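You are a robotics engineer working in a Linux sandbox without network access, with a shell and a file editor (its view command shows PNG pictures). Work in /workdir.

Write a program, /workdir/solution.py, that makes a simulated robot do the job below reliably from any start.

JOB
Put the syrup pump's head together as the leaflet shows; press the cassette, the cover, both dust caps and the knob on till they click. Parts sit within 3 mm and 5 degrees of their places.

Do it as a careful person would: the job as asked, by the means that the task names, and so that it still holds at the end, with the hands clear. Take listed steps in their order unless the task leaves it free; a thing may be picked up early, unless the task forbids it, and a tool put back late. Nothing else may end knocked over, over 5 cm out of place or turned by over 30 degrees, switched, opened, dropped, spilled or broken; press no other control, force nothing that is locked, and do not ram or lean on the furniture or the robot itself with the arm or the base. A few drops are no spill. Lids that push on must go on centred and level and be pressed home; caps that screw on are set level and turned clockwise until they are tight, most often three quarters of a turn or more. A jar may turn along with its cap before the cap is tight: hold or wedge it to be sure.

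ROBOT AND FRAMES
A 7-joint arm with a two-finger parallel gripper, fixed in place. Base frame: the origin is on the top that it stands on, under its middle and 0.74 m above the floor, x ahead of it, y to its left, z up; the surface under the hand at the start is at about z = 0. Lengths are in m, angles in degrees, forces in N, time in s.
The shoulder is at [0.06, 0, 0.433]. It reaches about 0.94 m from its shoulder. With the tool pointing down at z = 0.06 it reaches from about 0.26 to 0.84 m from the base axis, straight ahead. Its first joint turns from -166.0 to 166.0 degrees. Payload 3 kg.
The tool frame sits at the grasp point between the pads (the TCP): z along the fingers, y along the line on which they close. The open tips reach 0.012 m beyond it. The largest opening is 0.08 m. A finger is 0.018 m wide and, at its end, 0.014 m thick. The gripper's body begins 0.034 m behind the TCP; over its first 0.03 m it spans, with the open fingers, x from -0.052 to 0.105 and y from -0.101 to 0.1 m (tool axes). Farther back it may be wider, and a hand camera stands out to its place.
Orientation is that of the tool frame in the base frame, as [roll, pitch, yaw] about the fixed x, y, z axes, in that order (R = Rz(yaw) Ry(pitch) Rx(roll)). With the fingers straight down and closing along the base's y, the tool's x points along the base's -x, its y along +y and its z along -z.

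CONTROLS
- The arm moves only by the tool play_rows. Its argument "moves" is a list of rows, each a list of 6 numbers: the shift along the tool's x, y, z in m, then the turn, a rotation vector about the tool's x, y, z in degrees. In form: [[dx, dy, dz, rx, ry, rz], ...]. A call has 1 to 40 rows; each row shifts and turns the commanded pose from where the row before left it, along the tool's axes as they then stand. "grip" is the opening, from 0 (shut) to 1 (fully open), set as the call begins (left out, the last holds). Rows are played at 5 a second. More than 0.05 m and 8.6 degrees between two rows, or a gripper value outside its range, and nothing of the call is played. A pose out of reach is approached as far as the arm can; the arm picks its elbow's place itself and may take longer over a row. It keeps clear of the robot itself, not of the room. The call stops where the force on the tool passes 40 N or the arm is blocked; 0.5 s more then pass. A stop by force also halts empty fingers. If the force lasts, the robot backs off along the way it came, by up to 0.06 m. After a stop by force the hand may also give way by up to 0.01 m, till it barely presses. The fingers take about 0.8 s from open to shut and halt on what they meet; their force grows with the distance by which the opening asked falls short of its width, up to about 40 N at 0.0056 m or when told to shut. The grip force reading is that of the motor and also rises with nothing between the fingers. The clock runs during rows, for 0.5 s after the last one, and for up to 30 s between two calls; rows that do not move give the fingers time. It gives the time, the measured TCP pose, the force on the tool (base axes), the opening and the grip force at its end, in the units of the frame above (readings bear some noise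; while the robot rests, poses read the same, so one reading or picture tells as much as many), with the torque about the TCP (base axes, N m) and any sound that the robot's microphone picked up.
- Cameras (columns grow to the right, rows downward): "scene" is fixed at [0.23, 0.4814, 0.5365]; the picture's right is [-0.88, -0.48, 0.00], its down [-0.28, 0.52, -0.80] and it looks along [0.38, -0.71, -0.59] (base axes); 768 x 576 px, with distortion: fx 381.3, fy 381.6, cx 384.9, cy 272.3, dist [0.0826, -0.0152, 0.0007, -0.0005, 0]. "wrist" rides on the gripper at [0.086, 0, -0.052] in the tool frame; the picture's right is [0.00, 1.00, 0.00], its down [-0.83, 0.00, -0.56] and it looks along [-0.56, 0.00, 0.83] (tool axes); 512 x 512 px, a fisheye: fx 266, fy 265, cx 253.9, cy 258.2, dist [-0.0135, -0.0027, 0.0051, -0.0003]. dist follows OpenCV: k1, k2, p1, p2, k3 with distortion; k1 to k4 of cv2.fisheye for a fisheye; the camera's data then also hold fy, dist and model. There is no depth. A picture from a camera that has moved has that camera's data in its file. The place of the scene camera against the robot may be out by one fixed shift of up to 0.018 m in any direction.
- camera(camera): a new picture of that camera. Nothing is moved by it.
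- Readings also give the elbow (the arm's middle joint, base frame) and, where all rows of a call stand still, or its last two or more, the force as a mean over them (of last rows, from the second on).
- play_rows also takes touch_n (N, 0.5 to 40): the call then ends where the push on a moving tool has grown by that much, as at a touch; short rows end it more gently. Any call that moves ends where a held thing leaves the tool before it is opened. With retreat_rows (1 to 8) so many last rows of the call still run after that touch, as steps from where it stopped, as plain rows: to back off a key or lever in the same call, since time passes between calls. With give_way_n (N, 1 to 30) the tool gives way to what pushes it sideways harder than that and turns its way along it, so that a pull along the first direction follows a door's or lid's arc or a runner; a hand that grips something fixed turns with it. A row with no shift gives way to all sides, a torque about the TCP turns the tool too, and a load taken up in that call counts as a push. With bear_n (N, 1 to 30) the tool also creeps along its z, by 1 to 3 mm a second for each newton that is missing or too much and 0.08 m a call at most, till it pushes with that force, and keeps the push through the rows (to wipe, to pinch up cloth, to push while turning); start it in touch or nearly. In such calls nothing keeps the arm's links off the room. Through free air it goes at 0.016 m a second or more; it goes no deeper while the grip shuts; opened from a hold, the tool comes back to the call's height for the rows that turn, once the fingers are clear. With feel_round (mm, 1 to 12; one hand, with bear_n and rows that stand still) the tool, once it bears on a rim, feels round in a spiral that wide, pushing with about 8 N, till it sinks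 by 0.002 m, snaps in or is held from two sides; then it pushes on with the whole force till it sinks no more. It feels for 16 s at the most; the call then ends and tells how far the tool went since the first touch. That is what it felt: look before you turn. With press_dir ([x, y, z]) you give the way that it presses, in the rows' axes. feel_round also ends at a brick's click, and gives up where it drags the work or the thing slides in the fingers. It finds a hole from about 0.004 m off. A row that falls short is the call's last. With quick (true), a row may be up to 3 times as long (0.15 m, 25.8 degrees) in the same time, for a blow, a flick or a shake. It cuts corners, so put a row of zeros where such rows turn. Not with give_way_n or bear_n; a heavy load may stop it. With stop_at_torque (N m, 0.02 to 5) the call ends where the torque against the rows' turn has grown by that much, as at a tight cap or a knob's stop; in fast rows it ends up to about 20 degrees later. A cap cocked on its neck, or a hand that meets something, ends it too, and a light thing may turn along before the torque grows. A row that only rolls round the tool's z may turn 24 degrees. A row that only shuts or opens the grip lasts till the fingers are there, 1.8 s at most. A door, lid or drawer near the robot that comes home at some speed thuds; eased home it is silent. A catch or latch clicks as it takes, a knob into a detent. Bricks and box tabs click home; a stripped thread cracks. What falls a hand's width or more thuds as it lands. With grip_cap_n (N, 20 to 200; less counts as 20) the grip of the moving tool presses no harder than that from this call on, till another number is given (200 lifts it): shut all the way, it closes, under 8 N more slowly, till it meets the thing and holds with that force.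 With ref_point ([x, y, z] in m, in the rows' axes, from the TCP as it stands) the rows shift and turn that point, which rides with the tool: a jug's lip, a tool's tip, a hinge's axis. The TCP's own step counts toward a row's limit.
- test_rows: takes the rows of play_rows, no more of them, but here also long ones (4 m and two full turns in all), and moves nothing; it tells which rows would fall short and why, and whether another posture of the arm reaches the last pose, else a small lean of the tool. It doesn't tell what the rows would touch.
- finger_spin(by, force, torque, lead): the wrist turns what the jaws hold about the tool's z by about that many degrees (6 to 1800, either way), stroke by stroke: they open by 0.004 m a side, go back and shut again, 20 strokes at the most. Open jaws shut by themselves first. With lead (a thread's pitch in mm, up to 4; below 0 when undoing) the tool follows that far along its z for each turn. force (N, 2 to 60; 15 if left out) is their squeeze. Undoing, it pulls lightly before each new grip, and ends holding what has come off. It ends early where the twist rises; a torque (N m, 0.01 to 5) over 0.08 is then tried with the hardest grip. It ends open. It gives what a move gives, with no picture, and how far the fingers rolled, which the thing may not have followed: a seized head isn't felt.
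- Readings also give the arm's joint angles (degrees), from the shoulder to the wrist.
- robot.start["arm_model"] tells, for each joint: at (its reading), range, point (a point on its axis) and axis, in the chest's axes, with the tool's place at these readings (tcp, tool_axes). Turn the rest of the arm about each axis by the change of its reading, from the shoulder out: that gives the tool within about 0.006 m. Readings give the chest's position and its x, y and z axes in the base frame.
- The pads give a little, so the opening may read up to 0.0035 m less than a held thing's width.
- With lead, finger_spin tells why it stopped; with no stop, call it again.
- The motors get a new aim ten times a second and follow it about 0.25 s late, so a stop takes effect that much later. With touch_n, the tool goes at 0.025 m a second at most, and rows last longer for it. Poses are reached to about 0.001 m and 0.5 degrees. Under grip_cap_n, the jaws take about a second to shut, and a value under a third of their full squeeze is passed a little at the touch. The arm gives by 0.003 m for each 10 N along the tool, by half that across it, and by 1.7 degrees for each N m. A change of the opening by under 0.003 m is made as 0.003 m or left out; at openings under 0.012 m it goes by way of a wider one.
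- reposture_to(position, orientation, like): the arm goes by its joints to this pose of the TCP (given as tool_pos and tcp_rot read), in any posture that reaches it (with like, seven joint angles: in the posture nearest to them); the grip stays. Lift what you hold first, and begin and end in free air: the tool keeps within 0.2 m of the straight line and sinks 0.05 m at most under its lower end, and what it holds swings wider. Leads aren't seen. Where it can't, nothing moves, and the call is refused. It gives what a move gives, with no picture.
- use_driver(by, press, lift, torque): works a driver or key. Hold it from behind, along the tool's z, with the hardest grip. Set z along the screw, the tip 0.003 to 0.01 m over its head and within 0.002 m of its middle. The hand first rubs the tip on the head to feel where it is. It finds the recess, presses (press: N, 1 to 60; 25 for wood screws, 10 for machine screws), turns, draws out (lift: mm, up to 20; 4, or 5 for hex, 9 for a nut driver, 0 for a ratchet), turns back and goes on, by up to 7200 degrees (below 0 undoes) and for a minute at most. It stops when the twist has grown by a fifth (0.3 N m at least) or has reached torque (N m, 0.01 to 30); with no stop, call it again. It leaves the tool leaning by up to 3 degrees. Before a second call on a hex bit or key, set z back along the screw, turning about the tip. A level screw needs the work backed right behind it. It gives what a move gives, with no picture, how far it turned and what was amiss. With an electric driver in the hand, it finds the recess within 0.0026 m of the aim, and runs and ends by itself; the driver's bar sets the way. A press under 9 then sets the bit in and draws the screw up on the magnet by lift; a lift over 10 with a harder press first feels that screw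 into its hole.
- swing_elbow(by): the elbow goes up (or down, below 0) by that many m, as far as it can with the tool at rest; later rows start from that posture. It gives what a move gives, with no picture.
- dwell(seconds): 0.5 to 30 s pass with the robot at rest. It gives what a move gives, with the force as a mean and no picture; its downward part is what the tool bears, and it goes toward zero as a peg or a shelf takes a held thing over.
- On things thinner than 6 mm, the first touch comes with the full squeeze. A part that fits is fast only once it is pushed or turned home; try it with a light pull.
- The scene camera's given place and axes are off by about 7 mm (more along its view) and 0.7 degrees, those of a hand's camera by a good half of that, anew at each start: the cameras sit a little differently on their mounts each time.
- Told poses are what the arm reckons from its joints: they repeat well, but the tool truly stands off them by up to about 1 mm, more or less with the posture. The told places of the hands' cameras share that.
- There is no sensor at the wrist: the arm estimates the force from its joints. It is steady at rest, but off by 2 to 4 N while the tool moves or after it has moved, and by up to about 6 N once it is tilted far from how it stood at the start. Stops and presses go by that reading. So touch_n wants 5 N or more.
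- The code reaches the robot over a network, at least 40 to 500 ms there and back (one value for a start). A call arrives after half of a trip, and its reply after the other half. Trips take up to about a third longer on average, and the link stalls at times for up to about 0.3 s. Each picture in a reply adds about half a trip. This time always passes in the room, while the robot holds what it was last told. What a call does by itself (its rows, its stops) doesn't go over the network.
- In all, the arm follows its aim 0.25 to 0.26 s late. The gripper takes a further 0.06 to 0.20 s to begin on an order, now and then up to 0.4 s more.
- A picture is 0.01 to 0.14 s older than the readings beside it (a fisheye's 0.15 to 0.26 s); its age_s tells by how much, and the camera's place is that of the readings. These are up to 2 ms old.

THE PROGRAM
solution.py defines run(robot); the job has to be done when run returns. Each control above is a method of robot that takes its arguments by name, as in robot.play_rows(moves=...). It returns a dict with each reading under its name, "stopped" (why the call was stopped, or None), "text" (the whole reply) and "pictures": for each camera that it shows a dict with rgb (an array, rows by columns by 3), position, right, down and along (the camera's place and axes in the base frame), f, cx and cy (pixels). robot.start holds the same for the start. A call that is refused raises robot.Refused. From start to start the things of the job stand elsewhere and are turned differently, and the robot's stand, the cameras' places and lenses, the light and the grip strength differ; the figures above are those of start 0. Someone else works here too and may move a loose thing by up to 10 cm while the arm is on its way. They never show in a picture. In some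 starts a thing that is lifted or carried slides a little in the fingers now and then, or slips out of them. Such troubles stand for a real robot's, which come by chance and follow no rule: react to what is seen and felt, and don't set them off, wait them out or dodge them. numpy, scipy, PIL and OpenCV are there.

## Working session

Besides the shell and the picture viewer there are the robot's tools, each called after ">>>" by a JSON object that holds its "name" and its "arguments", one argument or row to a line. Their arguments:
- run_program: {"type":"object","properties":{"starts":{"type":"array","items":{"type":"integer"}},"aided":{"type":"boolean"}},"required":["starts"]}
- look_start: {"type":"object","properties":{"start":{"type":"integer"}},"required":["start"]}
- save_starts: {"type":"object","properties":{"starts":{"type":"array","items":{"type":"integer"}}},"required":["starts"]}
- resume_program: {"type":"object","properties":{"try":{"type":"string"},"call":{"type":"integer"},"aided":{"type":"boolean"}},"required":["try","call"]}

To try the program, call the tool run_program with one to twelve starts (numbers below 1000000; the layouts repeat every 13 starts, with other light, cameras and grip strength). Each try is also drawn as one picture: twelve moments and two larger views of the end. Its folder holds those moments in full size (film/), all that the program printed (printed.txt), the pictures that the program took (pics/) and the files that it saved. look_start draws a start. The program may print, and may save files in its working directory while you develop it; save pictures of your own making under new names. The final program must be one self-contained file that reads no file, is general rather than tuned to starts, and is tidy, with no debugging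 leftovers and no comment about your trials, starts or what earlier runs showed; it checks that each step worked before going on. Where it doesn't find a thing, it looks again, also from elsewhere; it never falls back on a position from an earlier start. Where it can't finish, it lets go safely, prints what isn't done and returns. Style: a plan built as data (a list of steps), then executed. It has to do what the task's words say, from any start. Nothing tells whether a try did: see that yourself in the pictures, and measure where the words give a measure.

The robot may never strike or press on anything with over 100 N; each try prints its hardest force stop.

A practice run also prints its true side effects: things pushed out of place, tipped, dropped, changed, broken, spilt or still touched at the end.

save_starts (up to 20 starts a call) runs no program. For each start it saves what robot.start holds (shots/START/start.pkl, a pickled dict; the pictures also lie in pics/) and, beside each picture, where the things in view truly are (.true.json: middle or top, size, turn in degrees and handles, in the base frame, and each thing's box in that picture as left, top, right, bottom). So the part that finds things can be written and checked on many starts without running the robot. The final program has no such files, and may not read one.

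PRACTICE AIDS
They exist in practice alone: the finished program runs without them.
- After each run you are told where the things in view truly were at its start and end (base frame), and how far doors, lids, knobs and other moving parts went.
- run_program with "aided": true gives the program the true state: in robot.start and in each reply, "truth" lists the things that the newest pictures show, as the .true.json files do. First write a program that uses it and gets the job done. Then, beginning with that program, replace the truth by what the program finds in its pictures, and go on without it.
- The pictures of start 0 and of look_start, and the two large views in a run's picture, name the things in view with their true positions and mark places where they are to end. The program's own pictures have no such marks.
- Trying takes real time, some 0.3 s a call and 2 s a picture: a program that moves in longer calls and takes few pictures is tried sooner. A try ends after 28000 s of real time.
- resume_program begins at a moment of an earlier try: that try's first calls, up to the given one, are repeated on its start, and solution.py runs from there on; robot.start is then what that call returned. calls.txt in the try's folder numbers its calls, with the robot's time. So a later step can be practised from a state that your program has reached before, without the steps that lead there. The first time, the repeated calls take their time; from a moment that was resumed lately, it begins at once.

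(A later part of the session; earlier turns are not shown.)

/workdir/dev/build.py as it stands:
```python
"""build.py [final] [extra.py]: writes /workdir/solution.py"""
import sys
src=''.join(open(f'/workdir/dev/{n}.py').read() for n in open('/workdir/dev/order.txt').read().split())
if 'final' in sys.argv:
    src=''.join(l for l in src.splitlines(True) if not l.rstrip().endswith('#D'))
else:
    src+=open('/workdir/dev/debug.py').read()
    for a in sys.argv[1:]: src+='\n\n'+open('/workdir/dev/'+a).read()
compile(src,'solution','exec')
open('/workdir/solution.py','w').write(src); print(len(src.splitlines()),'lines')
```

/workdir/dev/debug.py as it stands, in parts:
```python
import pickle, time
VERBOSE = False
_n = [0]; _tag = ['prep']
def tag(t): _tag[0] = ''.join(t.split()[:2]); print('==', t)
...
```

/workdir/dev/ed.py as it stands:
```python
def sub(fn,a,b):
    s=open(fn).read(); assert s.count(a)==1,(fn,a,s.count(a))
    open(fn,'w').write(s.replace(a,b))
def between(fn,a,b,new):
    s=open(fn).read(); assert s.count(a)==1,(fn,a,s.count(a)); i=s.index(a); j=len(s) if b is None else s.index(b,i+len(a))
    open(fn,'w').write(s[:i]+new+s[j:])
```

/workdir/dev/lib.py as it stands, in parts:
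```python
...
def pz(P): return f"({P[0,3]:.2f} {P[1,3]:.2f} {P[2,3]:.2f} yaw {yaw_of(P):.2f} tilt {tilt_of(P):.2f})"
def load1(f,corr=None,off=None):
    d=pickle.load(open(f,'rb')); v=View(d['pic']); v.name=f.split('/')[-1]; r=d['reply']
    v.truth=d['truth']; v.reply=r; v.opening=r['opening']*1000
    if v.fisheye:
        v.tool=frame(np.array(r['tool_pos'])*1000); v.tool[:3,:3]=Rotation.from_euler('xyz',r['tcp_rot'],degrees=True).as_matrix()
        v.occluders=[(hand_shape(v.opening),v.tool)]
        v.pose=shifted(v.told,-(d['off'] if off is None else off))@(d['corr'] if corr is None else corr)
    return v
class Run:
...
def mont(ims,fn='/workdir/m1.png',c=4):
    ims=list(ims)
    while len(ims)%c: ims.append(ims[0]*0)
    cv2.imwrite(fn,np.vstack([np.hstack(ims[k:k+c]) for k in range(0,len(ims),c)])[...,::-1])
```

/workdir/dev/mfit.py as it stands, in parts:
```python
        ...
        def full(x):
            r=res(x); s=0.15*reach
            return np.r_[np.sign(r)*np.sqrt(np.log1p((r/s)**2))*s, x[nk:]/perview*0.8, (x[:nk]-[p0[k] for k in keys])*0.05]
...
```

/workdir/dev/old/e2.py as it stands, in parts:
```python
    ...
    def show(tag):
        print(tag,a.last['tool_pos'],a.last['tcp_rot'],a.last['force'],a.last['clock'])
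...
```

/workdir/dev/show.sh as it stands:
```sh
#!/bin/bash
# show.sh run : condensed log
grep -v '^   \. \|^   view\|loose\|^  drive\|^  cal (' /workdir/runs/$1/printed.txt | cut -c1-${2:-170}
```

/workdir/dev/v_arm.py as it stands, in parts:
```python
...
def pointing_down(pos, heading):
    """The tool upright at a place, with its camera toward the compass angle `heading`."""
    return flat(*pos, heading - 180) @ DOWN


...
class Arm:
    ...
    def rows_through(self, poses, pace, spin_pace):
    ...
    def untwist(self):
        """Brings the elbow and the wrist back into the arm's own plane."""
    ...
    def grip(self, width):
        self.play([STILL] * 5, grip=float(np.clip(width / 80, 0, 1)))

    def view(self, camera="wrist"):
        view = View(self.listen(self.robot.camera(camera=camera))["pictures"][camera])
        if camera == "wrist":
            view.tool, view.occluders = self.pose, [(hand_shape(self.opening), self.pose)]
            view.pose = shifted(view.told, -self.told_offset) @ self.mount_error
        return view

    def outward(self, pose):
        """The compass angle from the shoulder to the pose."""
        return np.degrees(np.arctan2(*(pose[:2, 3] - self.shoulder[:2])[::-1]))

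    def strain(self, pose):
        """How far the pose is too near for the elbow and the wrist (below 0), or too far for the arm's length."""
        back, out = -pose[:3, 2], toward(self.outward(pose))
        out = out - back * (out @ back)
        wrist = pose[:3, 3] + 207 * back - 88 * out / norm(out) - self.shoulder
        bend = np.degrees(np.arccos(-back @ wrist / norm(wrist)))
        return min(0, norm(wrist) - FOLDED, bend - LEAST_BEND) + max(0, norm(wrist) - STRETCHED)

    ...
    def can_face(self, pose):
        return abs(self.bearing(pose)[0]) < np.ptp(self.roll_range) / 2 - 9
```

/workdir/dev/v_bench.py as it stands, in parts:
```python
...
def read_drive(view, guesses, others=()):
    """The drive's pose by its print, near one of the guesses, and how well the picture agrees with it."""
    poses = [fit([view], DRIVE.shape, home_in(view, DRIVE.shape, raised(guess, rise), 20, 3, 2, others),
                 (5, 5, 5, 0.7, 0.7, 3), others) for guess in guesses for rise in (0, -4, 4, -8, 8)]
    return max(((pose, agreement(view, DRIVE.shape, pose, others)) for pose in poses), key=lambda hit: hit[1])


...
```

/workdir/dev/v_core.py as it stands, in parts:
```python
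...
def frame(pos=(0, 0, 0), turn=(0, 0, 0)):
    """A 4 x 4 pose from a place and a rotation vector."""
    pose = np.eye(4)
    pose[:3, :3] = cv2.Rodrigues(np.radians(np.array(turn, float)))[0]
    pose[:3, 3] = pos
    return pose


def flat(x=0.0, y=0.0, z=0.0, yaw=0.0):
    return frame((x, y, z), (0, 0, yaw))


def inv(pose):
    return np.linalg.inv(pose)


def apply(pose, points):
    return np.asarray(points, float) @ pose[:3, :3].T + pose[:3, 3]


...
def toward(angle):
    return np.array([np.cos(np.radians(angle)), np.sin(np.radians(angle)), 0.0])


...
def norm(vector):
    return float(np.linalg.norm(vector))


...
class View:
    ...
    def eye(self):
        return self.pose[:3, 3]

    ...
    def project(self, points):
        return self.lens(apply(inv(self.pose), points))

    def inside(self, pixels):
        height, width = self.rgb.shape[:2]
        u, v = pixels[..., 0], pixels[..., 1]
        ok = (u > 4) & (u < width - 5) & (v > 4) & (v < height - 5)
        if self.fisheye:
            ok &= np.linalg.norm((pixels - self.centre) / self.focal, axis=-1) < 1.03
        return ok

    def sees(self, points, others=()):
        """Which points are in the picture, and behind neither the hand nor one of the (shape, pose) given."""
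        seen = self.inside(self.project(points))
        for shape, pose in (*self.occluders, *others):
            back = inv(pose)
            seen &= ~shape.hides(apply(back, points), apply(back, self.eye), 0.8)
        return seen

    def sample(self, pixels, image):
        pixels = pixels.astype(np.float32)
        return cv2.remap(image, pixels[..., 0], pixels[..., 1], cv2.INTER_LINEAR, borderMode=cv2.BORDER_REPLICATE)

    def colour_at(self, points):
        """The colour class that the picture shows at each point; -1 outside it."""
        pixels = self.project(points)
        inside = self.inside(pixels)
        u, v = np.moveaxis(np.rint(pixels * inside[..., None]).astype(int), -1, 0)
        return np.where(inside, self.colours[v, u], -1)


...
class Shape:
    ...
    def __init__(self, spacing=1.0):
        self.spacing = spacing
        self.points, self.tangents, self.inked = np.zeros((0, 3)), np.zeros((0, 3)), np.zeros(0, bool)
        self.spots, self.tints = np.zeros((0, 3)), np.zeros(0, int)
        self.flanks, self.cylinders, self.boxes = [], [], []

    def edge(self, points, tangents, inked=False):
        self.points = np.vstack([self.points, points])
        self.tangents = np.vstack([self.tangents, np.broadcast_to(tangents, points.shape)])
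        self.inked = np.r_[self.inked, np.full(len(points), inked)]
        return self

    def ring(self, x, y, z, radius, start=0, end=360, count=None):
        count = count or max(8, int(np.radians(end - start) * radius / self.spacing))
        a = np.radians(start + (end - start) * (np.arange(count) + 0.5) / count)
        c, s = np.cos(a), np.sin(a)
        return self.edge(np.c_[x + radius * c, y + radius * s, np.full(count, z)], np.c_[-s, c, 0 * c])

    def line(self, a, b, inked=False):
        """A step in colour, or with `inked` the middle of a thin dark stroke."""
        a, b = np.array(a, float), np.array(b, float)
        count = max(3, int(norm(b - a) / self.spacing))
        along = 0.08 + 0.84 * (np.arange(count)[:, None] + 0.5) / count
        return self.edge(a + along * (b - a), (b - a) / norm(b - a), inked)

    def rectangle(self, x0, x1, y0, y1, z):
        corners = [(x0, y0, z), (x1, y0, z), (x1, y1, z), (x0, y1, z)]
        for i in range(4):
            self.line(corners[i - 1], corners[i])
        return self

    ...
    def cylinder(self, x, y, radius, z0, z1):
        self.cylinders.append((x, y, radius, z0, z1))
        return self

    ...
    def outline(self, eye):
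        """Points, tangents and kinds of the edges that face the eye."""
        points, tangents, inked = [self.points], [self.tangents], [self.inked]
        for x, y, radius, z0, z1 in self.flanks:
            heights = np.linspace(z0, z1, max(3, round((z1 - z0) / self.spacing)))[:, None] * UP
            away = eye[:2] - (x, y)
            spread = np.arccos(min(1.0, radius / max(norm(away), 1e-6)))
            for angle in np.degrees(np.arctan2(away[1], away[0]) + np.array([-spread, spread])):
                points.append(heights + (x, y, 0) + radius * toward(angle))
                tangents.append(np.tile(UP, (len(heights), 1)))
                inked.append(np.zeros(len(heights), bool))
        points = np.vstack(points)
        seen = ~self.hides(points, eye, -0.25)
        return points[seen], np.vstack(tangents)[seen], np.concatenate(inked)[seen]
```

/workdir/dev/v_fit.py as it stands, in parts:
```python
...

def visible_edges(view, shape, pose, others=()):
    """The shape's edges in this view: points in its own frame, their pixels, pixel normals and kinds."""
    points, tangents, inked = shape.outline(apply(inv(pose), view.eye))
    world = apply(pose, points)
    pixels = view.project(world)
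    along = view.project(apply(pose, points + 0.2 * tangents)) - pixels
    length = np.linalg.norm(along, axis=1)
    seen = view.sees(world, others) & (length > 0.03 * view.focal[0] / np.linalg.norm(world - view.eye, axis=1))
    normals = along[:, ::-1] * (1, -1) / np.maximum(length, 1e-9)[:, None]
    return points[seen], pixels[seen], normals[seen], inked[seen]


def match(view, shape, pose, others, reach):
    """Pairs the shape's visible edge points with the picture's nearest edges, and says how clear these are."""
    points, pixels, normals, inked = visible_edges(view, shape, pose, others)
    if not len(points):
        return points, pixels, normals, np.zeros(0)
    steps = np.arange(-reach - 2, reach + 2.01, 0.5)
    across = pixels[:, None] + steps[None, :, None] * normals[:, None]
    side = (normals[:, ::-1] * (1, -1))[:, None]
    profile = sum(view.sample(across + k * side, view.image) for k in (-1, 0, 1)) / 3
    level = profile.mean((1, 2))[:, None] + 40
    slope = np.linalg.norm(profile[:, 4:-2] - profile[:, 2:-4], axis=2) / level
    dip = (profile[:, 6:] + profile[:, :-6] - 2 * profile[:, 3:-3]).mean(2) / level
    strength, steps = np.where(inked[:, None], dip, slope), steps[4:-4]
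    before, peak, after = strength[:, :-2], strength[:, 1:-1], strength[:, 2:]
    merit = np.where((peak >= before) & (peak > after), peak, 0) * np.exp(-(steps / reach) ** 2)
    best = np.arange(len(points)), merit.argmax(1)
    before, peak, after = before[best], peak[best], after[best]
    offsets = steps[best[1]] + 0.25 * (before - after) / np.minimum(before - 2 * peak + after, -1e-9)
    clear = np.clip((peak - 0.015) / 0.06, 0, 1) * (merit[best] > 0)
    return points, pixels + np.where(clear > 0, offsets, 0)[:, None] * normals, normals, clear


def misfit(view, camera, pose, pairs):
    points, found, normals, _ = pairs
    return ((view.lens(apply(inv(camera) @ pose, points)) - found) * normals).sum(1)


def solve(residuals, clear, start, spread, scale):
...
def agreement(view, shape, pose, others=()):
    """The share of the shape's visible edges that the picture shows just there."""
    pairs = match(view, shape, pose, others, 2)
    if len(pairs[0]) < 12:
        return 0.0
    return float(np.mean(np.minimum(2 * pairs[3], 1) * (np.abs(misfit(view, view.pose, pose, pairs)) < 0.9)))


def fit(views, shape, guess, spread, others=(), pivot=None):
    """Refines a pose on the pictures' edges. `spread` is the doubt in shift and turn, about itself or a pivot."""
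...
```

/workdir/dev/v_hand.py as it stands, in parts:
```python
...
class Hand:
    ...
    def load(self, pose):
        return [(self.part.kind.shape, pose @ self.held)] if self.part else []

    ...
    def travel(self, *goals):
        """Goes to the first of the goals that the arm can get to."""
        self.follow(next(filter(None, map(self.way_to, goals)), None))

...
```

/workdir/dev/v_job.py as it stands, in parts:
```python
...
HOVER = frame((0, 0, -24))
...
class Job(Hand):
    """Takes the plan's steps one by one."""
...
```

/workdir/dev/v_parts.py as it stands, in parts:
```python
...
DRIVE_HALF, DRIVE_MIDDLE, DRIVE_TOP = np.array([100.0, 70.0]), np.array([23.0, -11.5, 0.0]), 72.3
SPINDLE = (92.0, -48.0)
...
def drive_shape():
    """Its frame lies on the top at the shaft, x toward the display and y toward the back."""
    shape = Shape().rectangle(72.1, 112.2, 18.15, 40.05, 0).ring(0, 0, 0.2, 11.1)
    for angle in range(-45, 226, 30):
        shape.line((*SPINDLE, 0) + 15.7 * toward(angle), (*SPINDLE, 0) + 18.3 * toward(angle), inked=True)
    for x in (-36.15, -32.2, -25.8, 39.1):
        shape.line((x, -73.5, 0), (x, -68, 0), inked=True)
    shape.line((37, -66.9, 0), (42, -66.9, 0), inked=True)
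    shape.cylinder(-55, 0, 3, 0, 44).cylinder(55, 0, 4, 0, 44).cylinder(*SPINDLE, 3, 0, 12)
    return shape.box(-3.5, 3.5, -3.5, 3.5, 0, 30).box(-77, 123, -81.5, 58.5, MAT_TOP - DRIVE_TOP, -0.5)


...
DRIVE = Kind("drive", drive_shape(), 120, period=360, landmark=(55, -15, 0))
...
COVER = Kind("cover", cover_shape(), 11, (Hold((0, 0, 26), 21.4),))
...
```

```bash
cd /workdir/dev; ./show.sh 015_start25 200 | sed -n '/== third/,$p' | head -40; echo; ./show.sh 015_start17 200 | sed -n '/== cover/,$p' | head -20; echo; ./show.sh 015_start18 200 | head; grep '^  drive' ../runs/015_start18/printed.txt; for s in 5 22; do echo $s; ./show.sh 015_start$s | grep ': \|SLID\|no way'; done
```

```text
== third roller onto its pin
  grasp (0.00 0.00 16.00 yaw 15.00 tilt 0.00) True
  part (614.07 -13.98 10.09 yaw 179.74 tilt 0.00) -> (614.04 -13.96 10.23 yaw 179.74 tilt 0.00) [-0.14  0.09] [0.89, 0.65, 0.7]
  held [ 0.   -0.07 -0.61] [-0.  0. -0.] 0.82 0.87 kept
  base (475.83 -135.20 74.01 yaw 177.88 tilt 0.00) -> (475.80 -134.93 73.75 yaw 177.57 tilt 0.00) 0.69
  base (475.65 -134.87 74.15 yaw 177.82 tilt 0.00) [0.67, 0.76]
  held [0.   0.02 0.36] [-0. -0. -0.] 0.73 0.78 kept
  gap -0.76
  gap -0.76
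  gap 0.14
  gap 0.14
  seated (-0.62 0.64 0.11 yaw 0.00 tilt 0.00) [0.74, 0.79]
== fourth roller onto its pin
  grasp (0.00 0.00 16.00 yaw 90.00 tilt 15.00) True
  part (559.24 -13.32 9.98 yaw 179.74 tilt 0.00) -> (559.05 -13.39 9.91 yaw 179.74 tilt 0.00) [-0.36 -0.04] [0.82, 0.71, 0.78]
  held [-0.   -0.6  -0.34] [ 0.  0. -0.] 0.66 0.81 kept
  base (475.65 -134.87 74.15 yaw 177.82 tilt 0.00) -> (475.55 -135.89 74.32 yaw 175.25 tilt 0.00) 0.64
  base (475.59 -135.82 73.74 yaw 175.24 tilt 0.00) [0.61, 0.53]
  held [ 0.48 -0.5   2.2 ] [-0.   13.89  0.  ] 0.43 0.64 SLID
  gap 24.5
  gap 15.8
  gap 15.3
  gap 14.8
  gap 14.2
  gap 13.6
  gap 13.1
  gap 13.9
  gap 13.9
fourth roller onto its pin: the roller doesn't slide on
== fourth roller onto its pin
  base (475.59 -135.82 73.74 yaw 175.24 tilt 0.00) -> (476.11 -135.90 73.98 yaw 178.79 tilt 0.00) 0.48
  base (475.86 -135.87 73.85 yaw 179.28 tilt 0.00) [0.5, 0.59]
  held [ 0.   -0.3  -0.93] [ 0. -0.  0.] 0.58 0.66 kept
  gap 16.73
  gap 16.73
  gap 16.63
  gap 15.93
  gap 15.33
  gap 14.83
  gap 14.33

== cover onto the cassette
  no way to (188.54 21.41 57.54 yaw -73.35 tilt 25.00)
  grasp (0.00 0.00 26.00 yaw 105.00 tilt 25.00) False
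  no way to (189.11 1.82 57.54 yaw -103.35 tilt 25.00)
  grasp (0.00 0.00 26.00 yaw 75.00 tilt 25.00) False
  no way to (200.38 6.87 57.54 yaw -28.35 tilt 25.00)
  grasp (0.00 0.00 26.00 yaw 150.00 tilt 25.00) False
  no way to (198.82 4.73 57.54 yaw -43.35 tilt 25.00)
  grasp (0.00 0.00 26.00 yaw 135.00 tilt 25.00) False
  no way to (201.32 9.35 57.54 yaw -13.35 tilt 25.00)
  grasp (0.00 0.00 26.00 yaw 165.00 tilt 25.00) False
  no way to (191.74 1.55 57.54 yaw -88.35 tilt 25.00)
  grasp (0.00 0.00 26.00 yaw 90.00 tilt 25.00) False
  no way to (201.59 11.98 57.54 yaw 1.65 tilt 25.00)
  grasp (0.00 0.00 26.00 yaw -180.00 tilt 25.00) False
  no way to (196.77 3.06 57.54 yaw -58.35 tilt 25.00)
  grasp (0.00 0.00 26.00 yaw 120.00 tilt 25.00) False
  no way to (201.17 14.60 57.54 yaw 16.65 tilt 25.00)
  grasp (0.00 0.00 26.00 yaw -165.00 tilt 25.00) False
  no way to (191.16 21.83 57.54 yaw -88.35 tilt 25.00)

  case [(0.46, '(495.52 -104.37 72.30 yaw 178.00 tilt 0.00)'), (0.31, '(525.52 -106.87 72.30 yaw -92.00 tilt 0.00)')]
  case [(0.34, '(466.54 -118.36 72.30 yaw -179.97 tilt 0.00)'), (0.31, '(381.54 -33.36 72.30 yaw -91.97 tilt 0.00)')]
  case [(0.63, '(486.18 -124.51 72.30 yaw -2.00 tilt 0.00)'), (0.44, '(521.18 -94.51 72.30 yaw 88.00 tilt 0.00)')]
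  case [(0.41, '(482.06 -27.05 72.30 yaw 180.00 tilt 0.00)'), (0.32, '(452.06 -72.05 72.30 yaw -88.00 tilt 0.00)')]
  no way to (83.35 472.71 330.00 yaw 170.00 tilt 0.00)
  no way to (83.35 472.71 330.00 yaw -10.00 tilt 0.00)
Stopped: the drive is nowhere to be seen. Not done: rotor onto the shaft; first roller onto its pin; second roller onto its pin; third roller onto its pin; fourth roller onto its pin; star plate over 
  drive (520.38 -121.84 65.65 yaw -177.21 tilt 0.59) 0.3810899257659912
  drive (448.24 -86.55 69.14 yaw -1.48 tilt 0.06) 0.27857932448387146
  drive (478.71 -91.45 74.82 yaw -1.03 tilt 0.05) 0.31282296776771545
  drive (467.29 -28.34 71.40 yaw -0.47 tilt 0.02) 0.2022964209318161
5
22
cassette onto the posts: the cassette doesn't slide on
  held [ 0.   -0.13  6.61] [0.32 0.09 0.18] 0.28 0.85 SLID
```

```bash
cd /workdir/dev; cat > t.py <<'E'
from lib import *
A=Run('/workdir/runs/015_start25'); B=Run('/workdir/runs/015_start17'); C=Run('/workdir/runs/015_start18')
mont([cv2.resize(v.rgb,(400,400),interpolation=cv2.INTER_AREA) for v in (A[53],A[54],A[56],A[57],B[83],B[86],B[84],B[85],C[2],C[4],C[6],C[12])],c=4)
E
python3 t.py
```

```text
(no output)
```

View /workdir/m1.png

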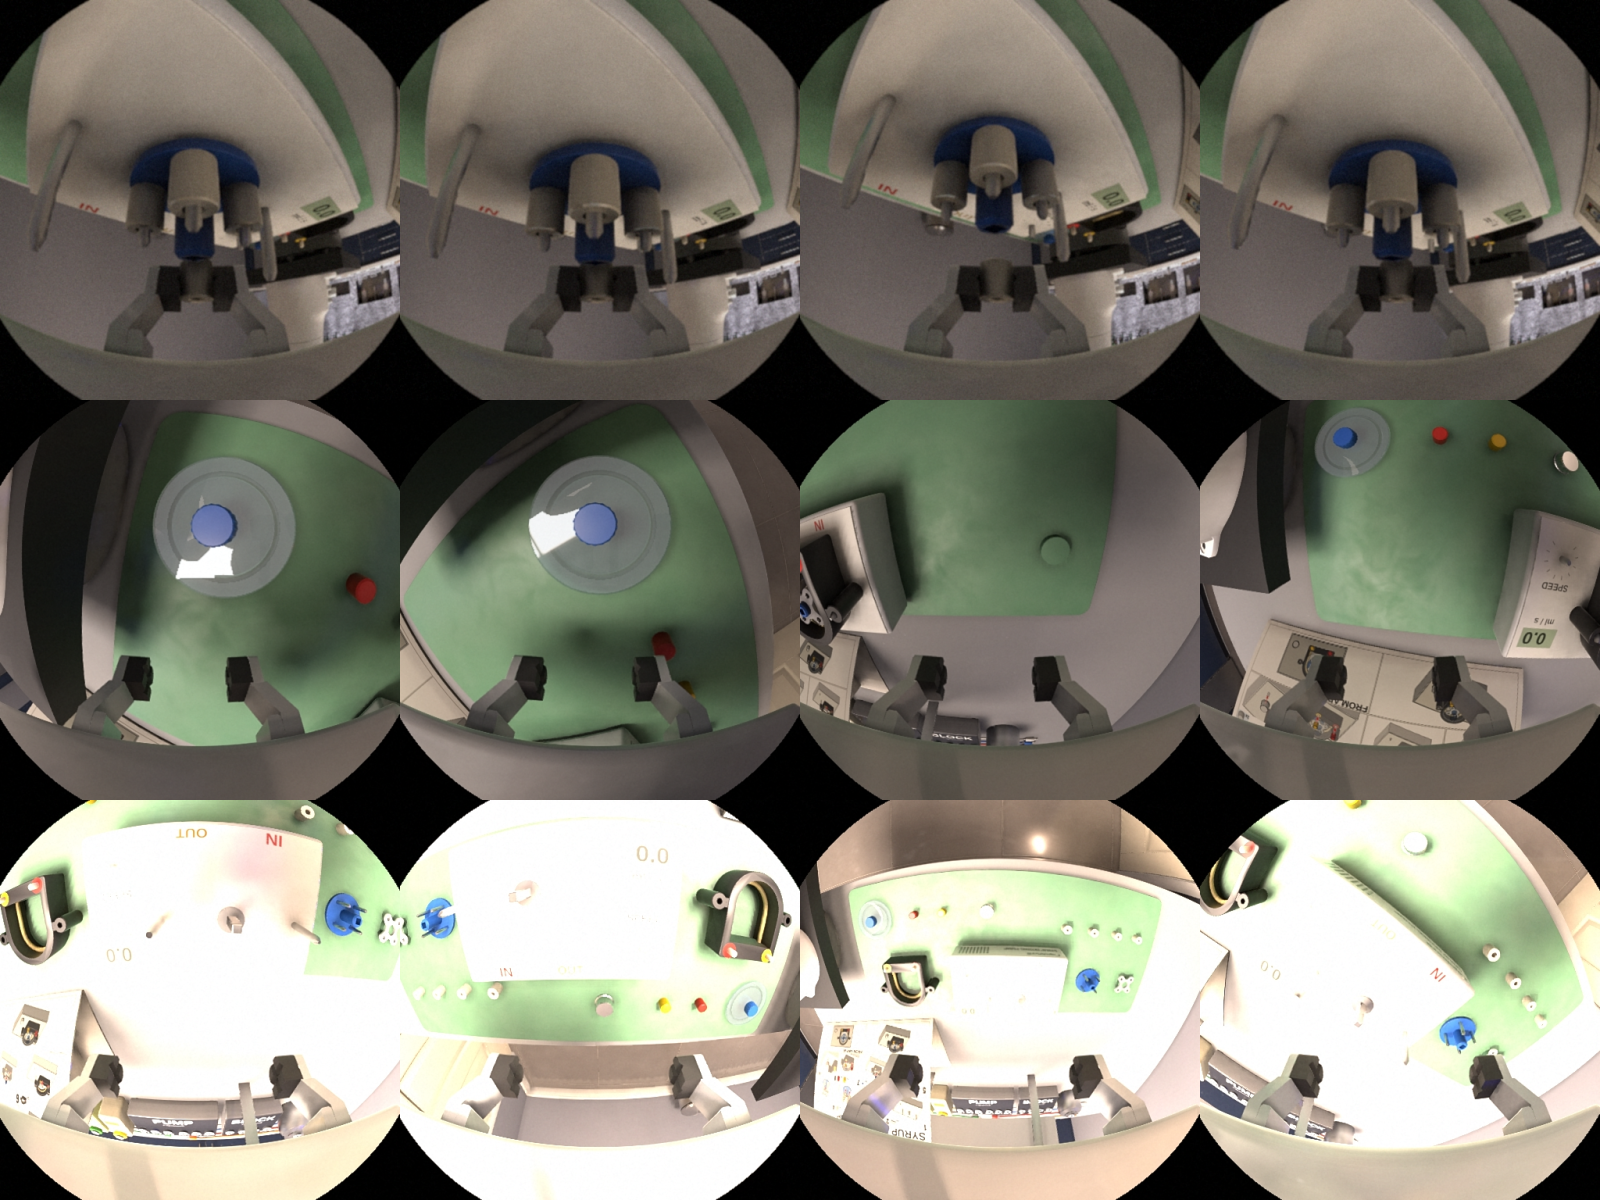

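```bash
cd /workdir/dev; cat > t.py <<'E'
from lib import *
def rect(v,P,x0=-80,x1=125,y0=-85,y1=62,s=5):
    X,Y=np.meshgrid(np.arange(x0,x1,1/s),np.arange(y1,y0,-1/s))
    px=v.project(apply(P,np.dstack([X,Y,0*X])))
    return v.sample(px,v.rgb.astype(np.float32)), v.sees(apply(P,np.dstack([X,Y,0*X]).reshape(-1,3)),[(DRIVE.shape,P)]).reshape(X.shape)
acc=0;w=0
for run in ('015_start5','015_start22','015_start17'):
    R=Run('/workdir/runs/'+run); d=pickle.load(open(R.f[12],'rb'))['state']['drive']
    for i in range(3,10):
        v=load1(R.f[i],np.eye(4),np.zeros(3)); P,q=read_drive(v,[d])
        if q<0.9: continue
        im,ok=rect(v,P); g=im.mean(2); ok=v.inside(v.project(apply(P,np.dstack(np.meshgrid(np.arange(-80,125,.2),np.arange(62,-85,-.2),0)).reshape(*g.shape,3))))
        g=g/np.maximum(cv2.medianBlur(g.astype(np.uint8),61),1)
        acc=acc+g*ok; w=w+ok
im=np.clip(acc/np.maximum(w,1)*220,0,255).astype(np.uint8); np.save('top.npy',im)
im=cv2.cvtColor(im,cv2.COLOR_GRAY2RGB)
for x in range(-80,125,10): cv2.putText(im,str(x),((x+80)*5-8,12),0,0.35,(255,0,0),1); cv2.line(im,((x+80)*5,14),((x+80)*5,22),(255,0,0),1)
for y in range(-80,62,10): cv2.putText(im,str(y),(0,(62-y)*5+4),0,0.35,(255,0,0),1)
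C=Run('/workdir/runs/015_start18'); P=flat(499,-112,72.3,179)@frame(-DRIVE_MIDDLE)
b=np.hstack([cv2.resize(np.clip((rect(C[i],P)[0]-128)*2,0,255).astype(np.uint8),(512,367)) for i in (2,4)])
cv2.imwrite('/workdir/m1.png',np.vstack([im[:,:1024],b])[...,::-1])
E
python3 t.py
```

```text
(no output)
```

View /workdir/m1.png

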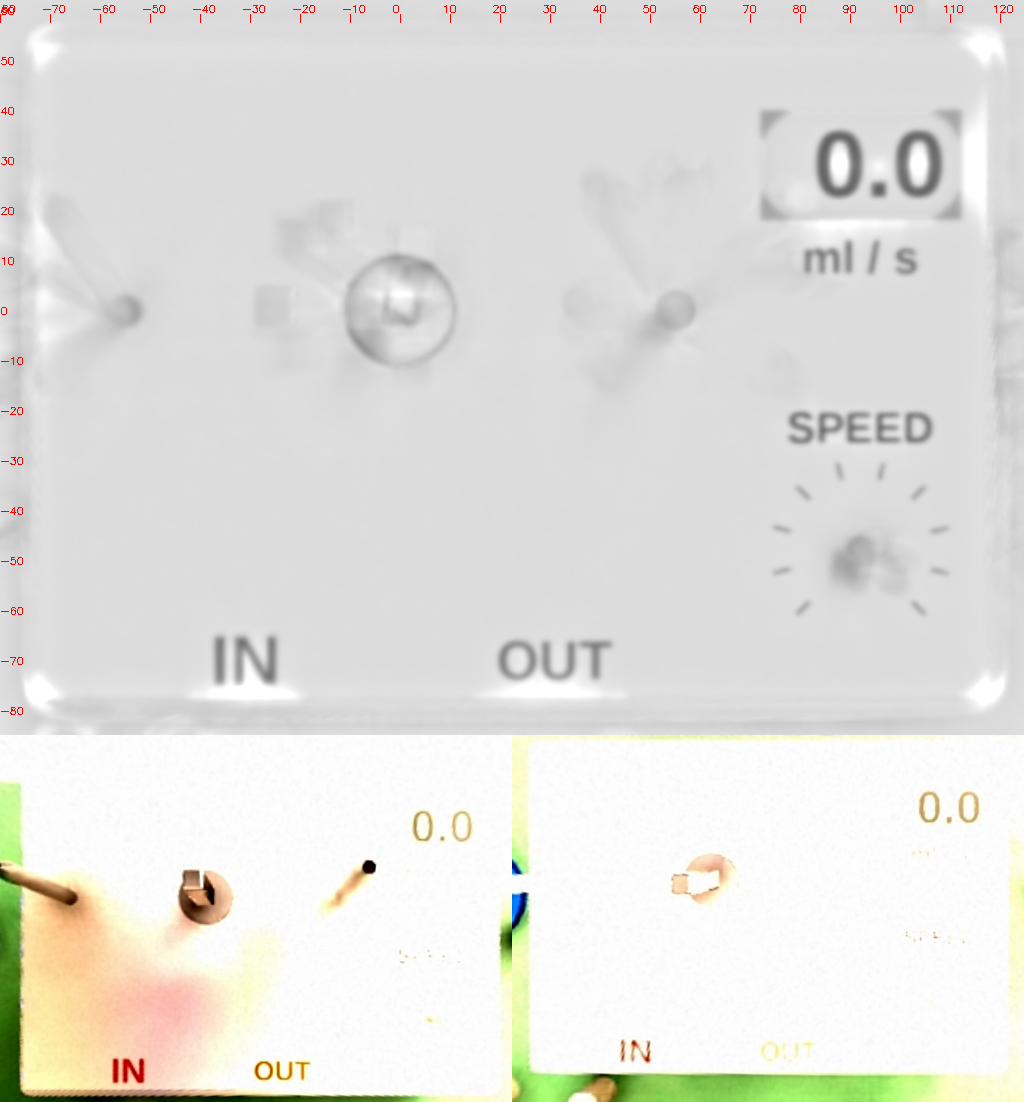

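```bash
cd /workdir/dev; cat > t.py <<'E'
import numpy as np,cv2
from scipy.optimize import minimize
from scipy.ndimage import map_coordinates,gaussian_filter
im=gaussian_filter(np.load('top.npy').astype(float),2.5)
def val(x,y): return map_coordinates(im,[(62-y)*5,(x+80)*5],order=1).mean()
a=np.linspace(0,2*np.pi,60)
for g in ((88,29.3,3.3,5.3),(104,29.3,3.3,5.3),(24,-70,3.3,3.2)):
    r=minimize(lambda p:val(p[0]+p[2]*np.cos(a),p[1]+p[3]*np.sin(a)),g,method='Nelder-Mead'); print(r.x.round(2),round(r.fun))
for x0 in (-36.15,-32.2,-25.8,30.3,35,39.1):
    xs=np.arange(x0-1.2,x0+1.2,.05); v=[val(np.full(20,x),np.linspace(-71.5,-67.5,20)) for x in xs]; print(x0,round(xs[np.argmin(v)],2),round(min(v)))
ys=np.arange(-68.5,-65,.05); print('Tbar',ys[np.argmin([val(np.linspace(36.5,42,20),np.full(20,y)) for y in ys])])
ys=np.arange(-75,-71,.05); print('Ubot',ys[np.argmin([val(np.linspace(31.7,33.3,20),np.full(20,y)) for y in ys])])
t=np.linspace(0,1,20); r=minimize(lambda p:val(p[0]+t*(p[1]-p[0]),-67.5-5*t),(-30.8,-27),method='Nelder-Mead'); print('Ndiag',r.x)
c=np.load('top.npy'); cv2.imwrite('/workdir/m1.png',np.vstack([cv2.resize(c[630:720,180:630],None,fx=2.4,fy=2.4),cv2.resize(c[110:220,740:990],(1080,475))]))
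E
python3 t.py
```

```text
[87.82 29.27  3.45  5.69] 117
[103.65  29.3    3.46   5.7 ] 119
[ 23.42 -69.93   3.06   3.2 ] 164
-36.15 -36.2 144
-32.2 -32.2 162
-25.8 -25.8 147
30.3 29.2 161
35 34.2 160
39.1 39.0 154
Tbar -67.00000000000009
Ubot -73.00000000000011
Ndiag [-31.41672992 -26.03332322]
```

```bash
cd /workdir/dev; python3 - <<'E'
from ed import *
sub('v_core.py','self.points, self.tangents, self.inked = np.zeros((0, 3)), np.zeros((0, 3)), np.zeros(0, bool)','self.points, self.tangents, self.strokes = np.zeros((0, 3)), np.zeros((0, 3)), np.zeros(0)')
between('v_core.py','    def edge(self','    def ring','''    def edge(self, points, tangents, stroke=0.0):
        """A step in colour, or the middle of a dark stroke that wide."""
        self.points = np.vstack([self.points, points])
        self.tangents = np.vstack([self.tangents, np.broadcast_to(tangents, points.shape)])
        self.strokes = np.r_[self.strokes, np.full(len(points), stroke)]
        return self

''')
between('v_core.py','    def line(self','    def rectangle','''    def oval(self, x, y, half_x, half_y, stroke):
        a = np.linspace(0, 2 * np.pi, int(2.5 * (half_x + half_y) / self.spacing), endpoint=False)
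        c, s = np.cos(a), np.sin(a)
        return self.edge(np.c_[x + half_x * c, y + half_y * s, 0 * c], np.c_[-s * half_x / half_y, c, 0 * c], stroke)

    def line(self, a, b, stroke=0.0):
        a, b = np.array(a, float), np.array(b, float)
        count = max(3, int(norm(b - a) / self.spacing))
        along = 0.08 + 0.84 * (np.arange(count)[:, None] + 0.5) / count
        return self.edge(a + along * (b - a), (b - a) / norm(b - a), stroke)

''')
s=open('v_core.py').read()
s=s.replace('"""Points, tangents and kinds of the edges that face the eye."""','"""Points, tangents and stroke widths of the edges that face the eye."""').replace('points, tangents, inked = [self.points], [self.tangents], [self.inked]','points, tangents, strokes = [self.points], [self.tangents], [self.strokes]').replace('inked.append(np.zeros(len(heights), bool))','strokes.append(np.zeros(len(heights)))').replace('np.concatenate(inked)','np.concatenate(strokes)')
open('v_core.py','w').write(s)
between('v_fit.py','def visible_edges','def misfit','''def visible_edges(view, shape, pose, others=()):
    """The shape's edges in this view: points in its own frame, their pixels, pixel normals and stroke widths."""
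    points, tangents, strokes = shape.outline(apply(inv(pose), view.eye))
    world = apply(pose, points)
    pixels, scale = view.project(world), view.focal[0] / np.linalg.norm(world - view.eye, axis=1)
    along = view.project(apply(pose, points + 0.2 * tangents)) - pixels
    length = np.linalg.norm(along, axis=1)
    seen = view.sees(world, others) & (length > 0.03 * scale)
    normals = along[:, ::-1] * (1, -1) / np.maximum(length, 1e-9)[:, None]
    return points[seen], pixels[seen], normals[seen], (strokes * scale)[seen]


def match(view, shape, pose, others, reach):
    """Pairs the shape's visible edge points with the picture's nearest edges.

    Gives the points, the pixels found, the normals, how clear each edge is, and which lie in a white glare.
    """
    points, pixels, normals, strokes = visible_edges(view, shape, pose, others)
    if not len(points):
        return points, pixels, normals, np.zeros(0), np.zeros(0, bool)
    steps, stride = np.arange(-reach - 2, reach + 2.01, 0.5), normals * np.maximum(strokes / 2.2, 1)[:, None]
    across = pixels[:, None] + steps[None, :, None] * stride[:, None]
    side = (normals[:, ::-1] * (1, -1))[:, None]
    profile = sum(view.sample(across + k * side, view.image) for k in (-1, 0, 1)) / 3
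    level = profile.mean((1, 2))[:, None] + 40
    slope = np.linalg.norm(profile[:, 4:-2] - profile[:, 2:-4], axis=2) / level
    dip = (profile[:, 6:] + profile[:, :-6] - 2 * profile[:, 3:-3]).mean(2) / level
    strength, steps = np.where(strokes[:, None] > 0, dip, slope), steps[4:-4]
    before, peak, after = strength[:, :-2], strength[:, 1:-1], strength[:, 2:]
    merit = np.where((peak >= before) & (peak > after), peak, 0) * np.exp(-(steps / reach) ** 2)
    best = np.arange(len(points)), merit.argmax(1)
    before, peak, after = before[best], peak[best], after[best]
    offsets = steps[best[1]] + 0.25 * (before - after) / np.minimum(before - 2 * peak + after, -1e-9)
    clear = np.clip((peak - 0.015) / 0.06, 0, 1) * (merit[best] > 0)
    glare = (profile.mean((1, 2)) > 243) & (clear < 0.5)
    return points, pixels + np.where(clear > 0, offsets, 0)[:, None] * stride, normals, clear, glare


''')
sub('v_fit.py','    points, found, normals, _ = pairs\n','    points, found, normals = pairs[:3]\n')
sub('v_fit.py','''    """The share of the shape's visible edges that the picture shows just there."""''','''    """The share of the shape's visible edges that the picture shows just there; those in a glare hardly count."""''')
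sub('v_fit.py','''    return float(np.mean(np.minimum(2 * pairs[3], 1) * (np.abs(misfit(view, view.pose, pose, pairs)) < 0.9)))''','''    shown = np.minimum(2 * pairs[3], 1) * (np.abs(misfit(view, view.pose, pose, pairs)) < 0.9)
    return float(np.average(shown, weights=np.where(pairs[4], 0.1, 1)))''')
between('v_parts.py','    for angle in range(-45, 226, 30):','    shape.cylinder(-55','''    shape.oval(87.8, 29.3, 3.45, 5.7, 2.3).oval(103.65, 29.3, 3.45, 5.7, 2.3).oval(23.4, -69.9, 3.1, 3.2, 1.4)
    for angle in range(-45, 226, 30):
        shape.line((*SPINDLE, 0) + 15.7 * toward(angle), (*SPINDLE, 0) + 18.3 * toward(angle), 0.8)
    for x in (-36.2, -32.2, -25.8, 29.2, 34.2, 39):
        shape.line((x, -73, 0), (x, -67.5, 0), 1.5)
    shape.line((37, -67, 0), (42, -67, 0), 1.4).line((-30.3, -68.5, 0), (-27.1, -71.5, 0), 1.5)
''')
E
cat > t.py <<'E'
from lib import *
C=Run('/workdir/runs/015_start18'); P=flat(499,-112,72.3,179)@frame(-DRIVE_MIDDLE)
for i in (2,4,6,8,12):
    v=C[i]
    print(i,[(pz(p),round(q,2)) for p,q in (read_drive(v,[P]),read_drive(v,[flat(499,-112,72.3,-1)@frame(-DRIVE_MIDDLE)]))])
for run in ('015_start5','015_start25'):
    R=Run('/workdir/runs/'+run); d=pickle.load(open(R.f[12],'rb'))['state']['drive']
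    print([round(read_drive(load1(R.f[i],np.eye(4),np.zeros(3)),[d])[1],2) for i in range(2,10)])
    for i in (16,17): print(round(agreement(R[i],DRIVE.shape,fit([R[i]],DRIVE.shape,d,(2,2,1,0,0,2))),2))
B=Run('/workdir/runs/015_start17')
for i in (83,86):
    v=B[i]; P=fit([v],COVER.shape,flat(191.5,11,10),(2,2,.3,0,0,0)); print(pz(P),agreement(v,COVER.shape,P),v.colour_at(apply(P,COVER.shape.spots)),v.sample(v.project(apply(P,COVER.shape.spots))[None],v.image)[0,:2])
E
python3 t.py;  ./show.sh 015_start17 200 | sed -n '/== cover/,$p' | grep -v 'no way\|False' | head -12
```

```text
2 [('(519.65 -121.10 70.81 yaw 178.93 tilt 0.52)', 0.89), ('(484.86 -79.65 68.35 yaw -0.97 tilt 0.06)', 0.39)]
4 [('(522.19 -127.93 70.74 yaw 178.98 tilt 0.17)', 0.79), ('(481.03 -91.13 75.29 yaw -0.95 tilt 0.09)', 0.76)]
6 [('(518.88 -119.78 67.40 yaw 179.82 tilt 0.21)', 0.57), ('(481.39 -71.74 78.75 yaw -0.69 tilt 0.06)', 0.71)]
8 [('(519.33 -128.46 70.23 yaw 178.84 tilt 0.15)', 0.78), ('(476.01 -89.87 78.43 yaw -2.94 tilt 0.45)', 0.76)]
12 [('(517.38 -123.01 69.73 yaw 178.87 tilt 0.43)', 0.86), ('(485.03 -82.81 64.25 yaw -0.24 tilt 0.06)', 0.67)]
[1.0, 1.0, 0.99, 1.0, 0.99, 1.0, 1.0, 0.97]
1.0
0.88
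[0.98, 0.99, 1.0, 1.0, 0.98, 1.0, 0.96, 0.91]
0.92
0.79
(191.91 11.49 9.72 yaw 0.00 tilt 0.00) 0.9280575539568345 [0 4 0 0 0 4 0 0] [[108.52 119.17 167.45]
 [ 98.37 113.18 166.45]]
(191.53 11.47 9.96 yaw 0.00 tilt 0.00) 0.7722772277227723 [4 4 0 0 4 4 0 0] [[103.1  119.02 167.14]
 [ 94.79 111.62 162.46]]
== cover onto the cassette
cover onto the cassette: the hand has no room round the cover
== cover onto the cassette
cover onto the cassette: the cover is not where it was
== cover onto the cassette
cover onto the cassette: the hand has no room round the cover
== cover onto the cassette
cover onto the cassette: the cover is not where it was
== cover onto the cassette
cover onto the cassette: the cover is not where it was
== cover onto the cassette
cover onto the cassette: the cover is not where it was
```

```bash
cd /workdir/dev; python3 - <<'E'
from ed import *
s=open('debug.py').read()
s=s.replace("VERBOSE = False\n","""import builtins
_log = open('log.txt', 'w')
def print(*a, **k):
    builtins.print(*a, **k, file=_log); _log.flush()
    if a and isinstance(a[0], str) and not a[0].startswith((' ', '==')): builtins.print(str(a[0])[:150])
""")
open('debug.py','w').write(s)
open('show.sh','w').write("""#!/bin/bash
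# show.sh run : condensed log
f=/workdir/runs/$1/log.txt; [ -f $f ] || f=/workdir/runs/$1/printed.txt
grep -v '^   \\. \\|^   view\\|^  loose\\|^  cal (\\|^  case' $f | cut -c1-${2:-170}
""")
E
cat > x_reach.py <<'E'
def run(robot):
    job = Job(robot); arm = job.arm
    out = {}
    target = np.array([189, 13, 36.0]); o = arm.outward(frame(target))
    arm.grip(31)
    for h in range(-180, 180, 30):
        start = pointing_down((380, 30, 150), o + h)
        if not arm.can_face(start): continue
        job.travel(start); arm.untwist()
        for dh in (0, 15):
          line = []
          for lean in range(-55, 56, 5):
            pose = pointing_down(target, o + h + dh) @ frame(turn=(0, lean, 0))
            if abs(arm.strain(pose)) > 45: line.append('   '); continue
            mid = pointing_down((330, 25, 100), o + h + dh) @ frame(turn=(0, lean, 0))
            t = robot.test_rows(moves=arm.rows_through([mid, pose @ HOVER, pose], 400, 60))['text'] if 0 else robot.test_rows(moves=arm.rows_through([mid, pose @ HOVER, pose], 400, 60))
            t = t if isinstance(t, str) else t['text']
            out[h + dh, lean] = t
            line.append(f'{lean:3d}' if 'would fall short' not in t else '  .')
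          print('  h', f'{h + dh:4d}', ' '.join(line))
    pickle.dump(out, open('reach.pkl', 'wb'))
E
python3 build.py x_reach.py; python3 - <<'E'
import pickle,numpy as np,os
d=pickle.load(open('/workdir/shots/17/start.pkl','rb')); print(d['arm_model'])
E
```

```text
1441 lines
{'at': [35.41, -9.41, -48.8, 145.44, -10.77, 41.24, -4.91], 'range': [[-164.0, 164.0], [-99.0, 99.0], [-164.0, 164.0], [6.0, 174.0], [-164.0, 164.0], [-33.0, 179.0], [-209.0, 119.0]], 'point': [[0.06, 0.0, 0.0], [0.06, 0.0, 0.0], [0.0179, -0.0299, 0.3118], [0.0975, -0.0495, 0.3207], [0.4094, -0.0916, 0.0856], [0.4094, -0.0916, 0.0856], [0.4972, -0.0991, -0.0213]], 'axis': [[0.0, 0.0, 1.0], [-0.5794, 0.815, 0.0], [-0.1333, -0.0947, 0.9865], [0.2234, 0.9669, 0.123], [0.6575, -0.0563, -0.7514], [0.0849, 0.9964, -0.0003], [0.0008, -0.0004, -1.0]], 'slides': [False, False, False, False, False, False, False], 'tcp': [0.4972, -0.0992, -0.1213], 'tool_axes': [[-1.0, -0.0007, -0.0008], [-0.0007, 1.0, -0.0004], [0.0008, -0.0004, -1.0]]}
```

>>> {"name": "run_program", "arguments": {
  "starts": [17],
  "aided": true
}}

```text
start 17: the program ran to its end; ended at 173 s after 492 calls; force stops 0; side effects: none; picture: runs/016_start17/film.png
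truly, at the start (base frame, m): pump drive middle [0.46, -0.116, 0.063], turned -178.0 degrees; pump rotor middle [0.635, -0.11, 0.027], turned -178.0 degrees; pump roller middle [0.726, 0.002, 0.019], turned 92.0 degrees; pump roller middle [0.672, 0.001, 0.019], turned 92.0 degrees; pump roller middle [0.617, -0.001, 0.019], turned 92.0 degrees; pump roller middle [0.562, -0.003, 0.019], turned 92.0 degrees; star plate middle [0.73, -0.108, 0.021], turned -178.0 degrees; tube cassette middle [0.255, -0.124, 0.035], turned -178.0 degrees; clear pump cover middle [0.191, 0.011, 0.023], turned 92.0 degrees; red dust cap middle [0.281, 0.014, 0.019], turned 92.0 degrees; yellow dust cap middle [0.336, 0.016, 0.019], turned 92.0 degrees; speed knob middle [0.416, 0.018, 0.019], turned 92.0 degrees; green parts board middle [0.458, -0.056, 0.01], turned -178.0 degrees; dosing pump leaflet middle [0.225, -0.344, 0.133], turned 177.0 degrees
truly, at the end (base frame, m): pump drive middle [0.46, -0.116, 0.063], turned -178.0 degrees; pump rotor middle [0.635, -0.11, 0.027], turned -178.0 degrees; pump roller middle [0.726, 0.002, 0.019], turned 92.0 degrees; pump roller middle [0.672, 0.001, 0.019], turned 92.0 degrees; pump roller middle [0.617, -0.001, 0.019], turned 92.0 degrees; pump roller middle [0.562, -0.003, 0.019], turned 92.0 degrees; star plate middle [0.73, -0.108, 0.021], turned -178.0 degrees; tube cassette middle [0.255, -0.124, 0.035], turned -178.0 degrees; clear pump cover middle [0.191, 0.011, 0.023], turned 92.0 degrees; red dust cap middle [0.281, 0.014, 0.019], turned 92.0 degrees; yellow dust cap middle [0.336, 0.016, 0.019], turned 92.0 degrees; speed knob middle [0.416, 0.018, 0.019], turned 92.0 degrees; green parts board middle [0.458, -0.056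, 0.01], turned -178.0 degrees; dosing pump leaflet middle [0.225, -0.344, 0.133], turned 177.0 degrees
```

```bash
cd /workdir/runs/016_start17; grep '^  h' log.txt; python3 - <<'E'
import pickle
d=pickle.load(open('reach.pkl','rb'))
for k in ((0,15),(0,25),(0,35),(-180,-25),(-180,-35),(-180,-45),(-180,-15),(30,25),(90,0)):
    print(k,d.get(k,'')[:420].replace('\n',' | '))
E
```

```text
  h -180   .   .   .   .   .   .   .   .   .   .   .   .   .   .   .   .   .   .   .   .   .  50  55
  h -165   .   .   .   .   .   .   .   .   .   .   .   .   .   .   .   .   .   .   .   .   .  50  55
  h -150   .   .   .   .   .   .   .   .   .   .   .   .   .   .   .   .   .   .   .   .   .  50  55
  h -135   .   .   .   .   .   .   .   .   .   .   .   .   .   .   .   .   .   .   .   .   .   .   .
  h -120   .   .   .   .   .   .   .   .   .   .   .   .   .   .   .   .   .   .   .   .   .   .   .
  h -105   .   .   .   .   .   .   .   .   .   .   .   .   .   .   .   .   .   .   .   .   .   .   .
  h  -90   .   .   .   .   .   .   .   .   .   .   .   .   .   .   .   .   .   .   .   .   .   .   .
  h  -75   .   .   .   .   .   .   .   .   .   .   .   .   .   .   .   .   .   .   .   .   .   .   .
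  h  -60   .   .   .   .   .   .   .   .   .   .   .   .   .   .   .   .   .   .   .   .   .   .   .
  h  -45 -55   .   .   .   .   .   .   .   .   .   .   .   .   .   .   .   .   .   .   .   .   .   .
  h  -30 -55 -50 -45 -40 -35 -30 -25 -20   .   .   .   .   .   .   .   .   .   .   .   .   .   .   .
  h  -15 -55 -50 -45 -40 -35 -30 -25 -20 -15   .   .   .   .   .   .   .   .   .   .   .   .   .   .
  h    0 -55 -50 -45 -40 -35 -30 -25   . -15   .   .   .   .   .   .   .   .   .   .   .   .   .   .
  h   15 -55 -50 -45 -40 -35 -30 -25 -20   .   .   .   .   .   .   .   .   .   .   .   .   .   .   .
  h   90   .   .   .   .   .   .   .   .   .   .   .   .   .   .   .   .   .   .   .   .   .   .   .
  h  105   .   .   .   .   .   .   .   .   .   .   .   .   .   .   .   .   .   .   .   .   .   .   .
  h  120   .   .   .   .   .   .   .   .   .   .   .   .   .   .   .   .   .   .   .   .   .   .   .
  h  135   .   .   .   .   .   .   .   .   .   .   .   .   .   .   .   .   .   .   .   .   .   .  55
  h  150   .   .   .   .   .   .   .   .   .   .   .   .   .   .   .   .   .   .   .   .   .  50  55
  h  165   .   .   .   .   .   .   .   .   .   .   .   .   .   .   .   .   .   .   .   .   .  50  55
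(0, 15) would fall short: row 2, 3 (row 2: the arm would meet the robot's body; short by 0.055 m and 0.0 degrees; no clear posture reaches the last pose from here; it does with the tool turned by [-3.0, 30.0, 0.0] degrees about the base axes)
(0, 25) would fall short: row 2, 3 (row 2: the arm would meet the robot's body; short by 0.112 m and 0.0 degrees; no clear posture reaches the last pose from here)
(0, 35) would fall short: row 1, 2, 3 (row 1: joint 5 at its end (1 is at the shoulder); short by 0.007 m and 3.0 degrees; no clear posture reaches the last pose from here)
(-180, -25) would fall short: row 2, 3 (row 2: joint 5 at its end (1 is at the shoulder); short by 0.113 m and 0.0 degrees; no clear posture reaches the last pose from here)
(-180, -35) would fall short: row 1, 2, 3 (row 1: joint 5 at its end (1 is at the shoulder); short by 0.007 m and 3.0 degrees; no clear posture reaches the last pose from here)
(-180, -45) would fall short: row 1, 2, 3 (row 1: joint 5 at its end (1 is at the shoulder); short by 0.019 m and 12.0 degrees; no clear posture reaches the last pose from here)
(-180, -15) would fall short: row 2, 3 (row 2: the arm would meet the robot's body; short by 0.096 m and 0.0 degrees; no clear posture reaches the last pose from here)
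(30, 25) 
(90, 0) would fall short: row 2, 3 (row 2: joint 4, 6 at its end (1 is at the shoulder); short by 0.087 m and 0.0 degrees; no clear posture reaches the last pose from here)
```

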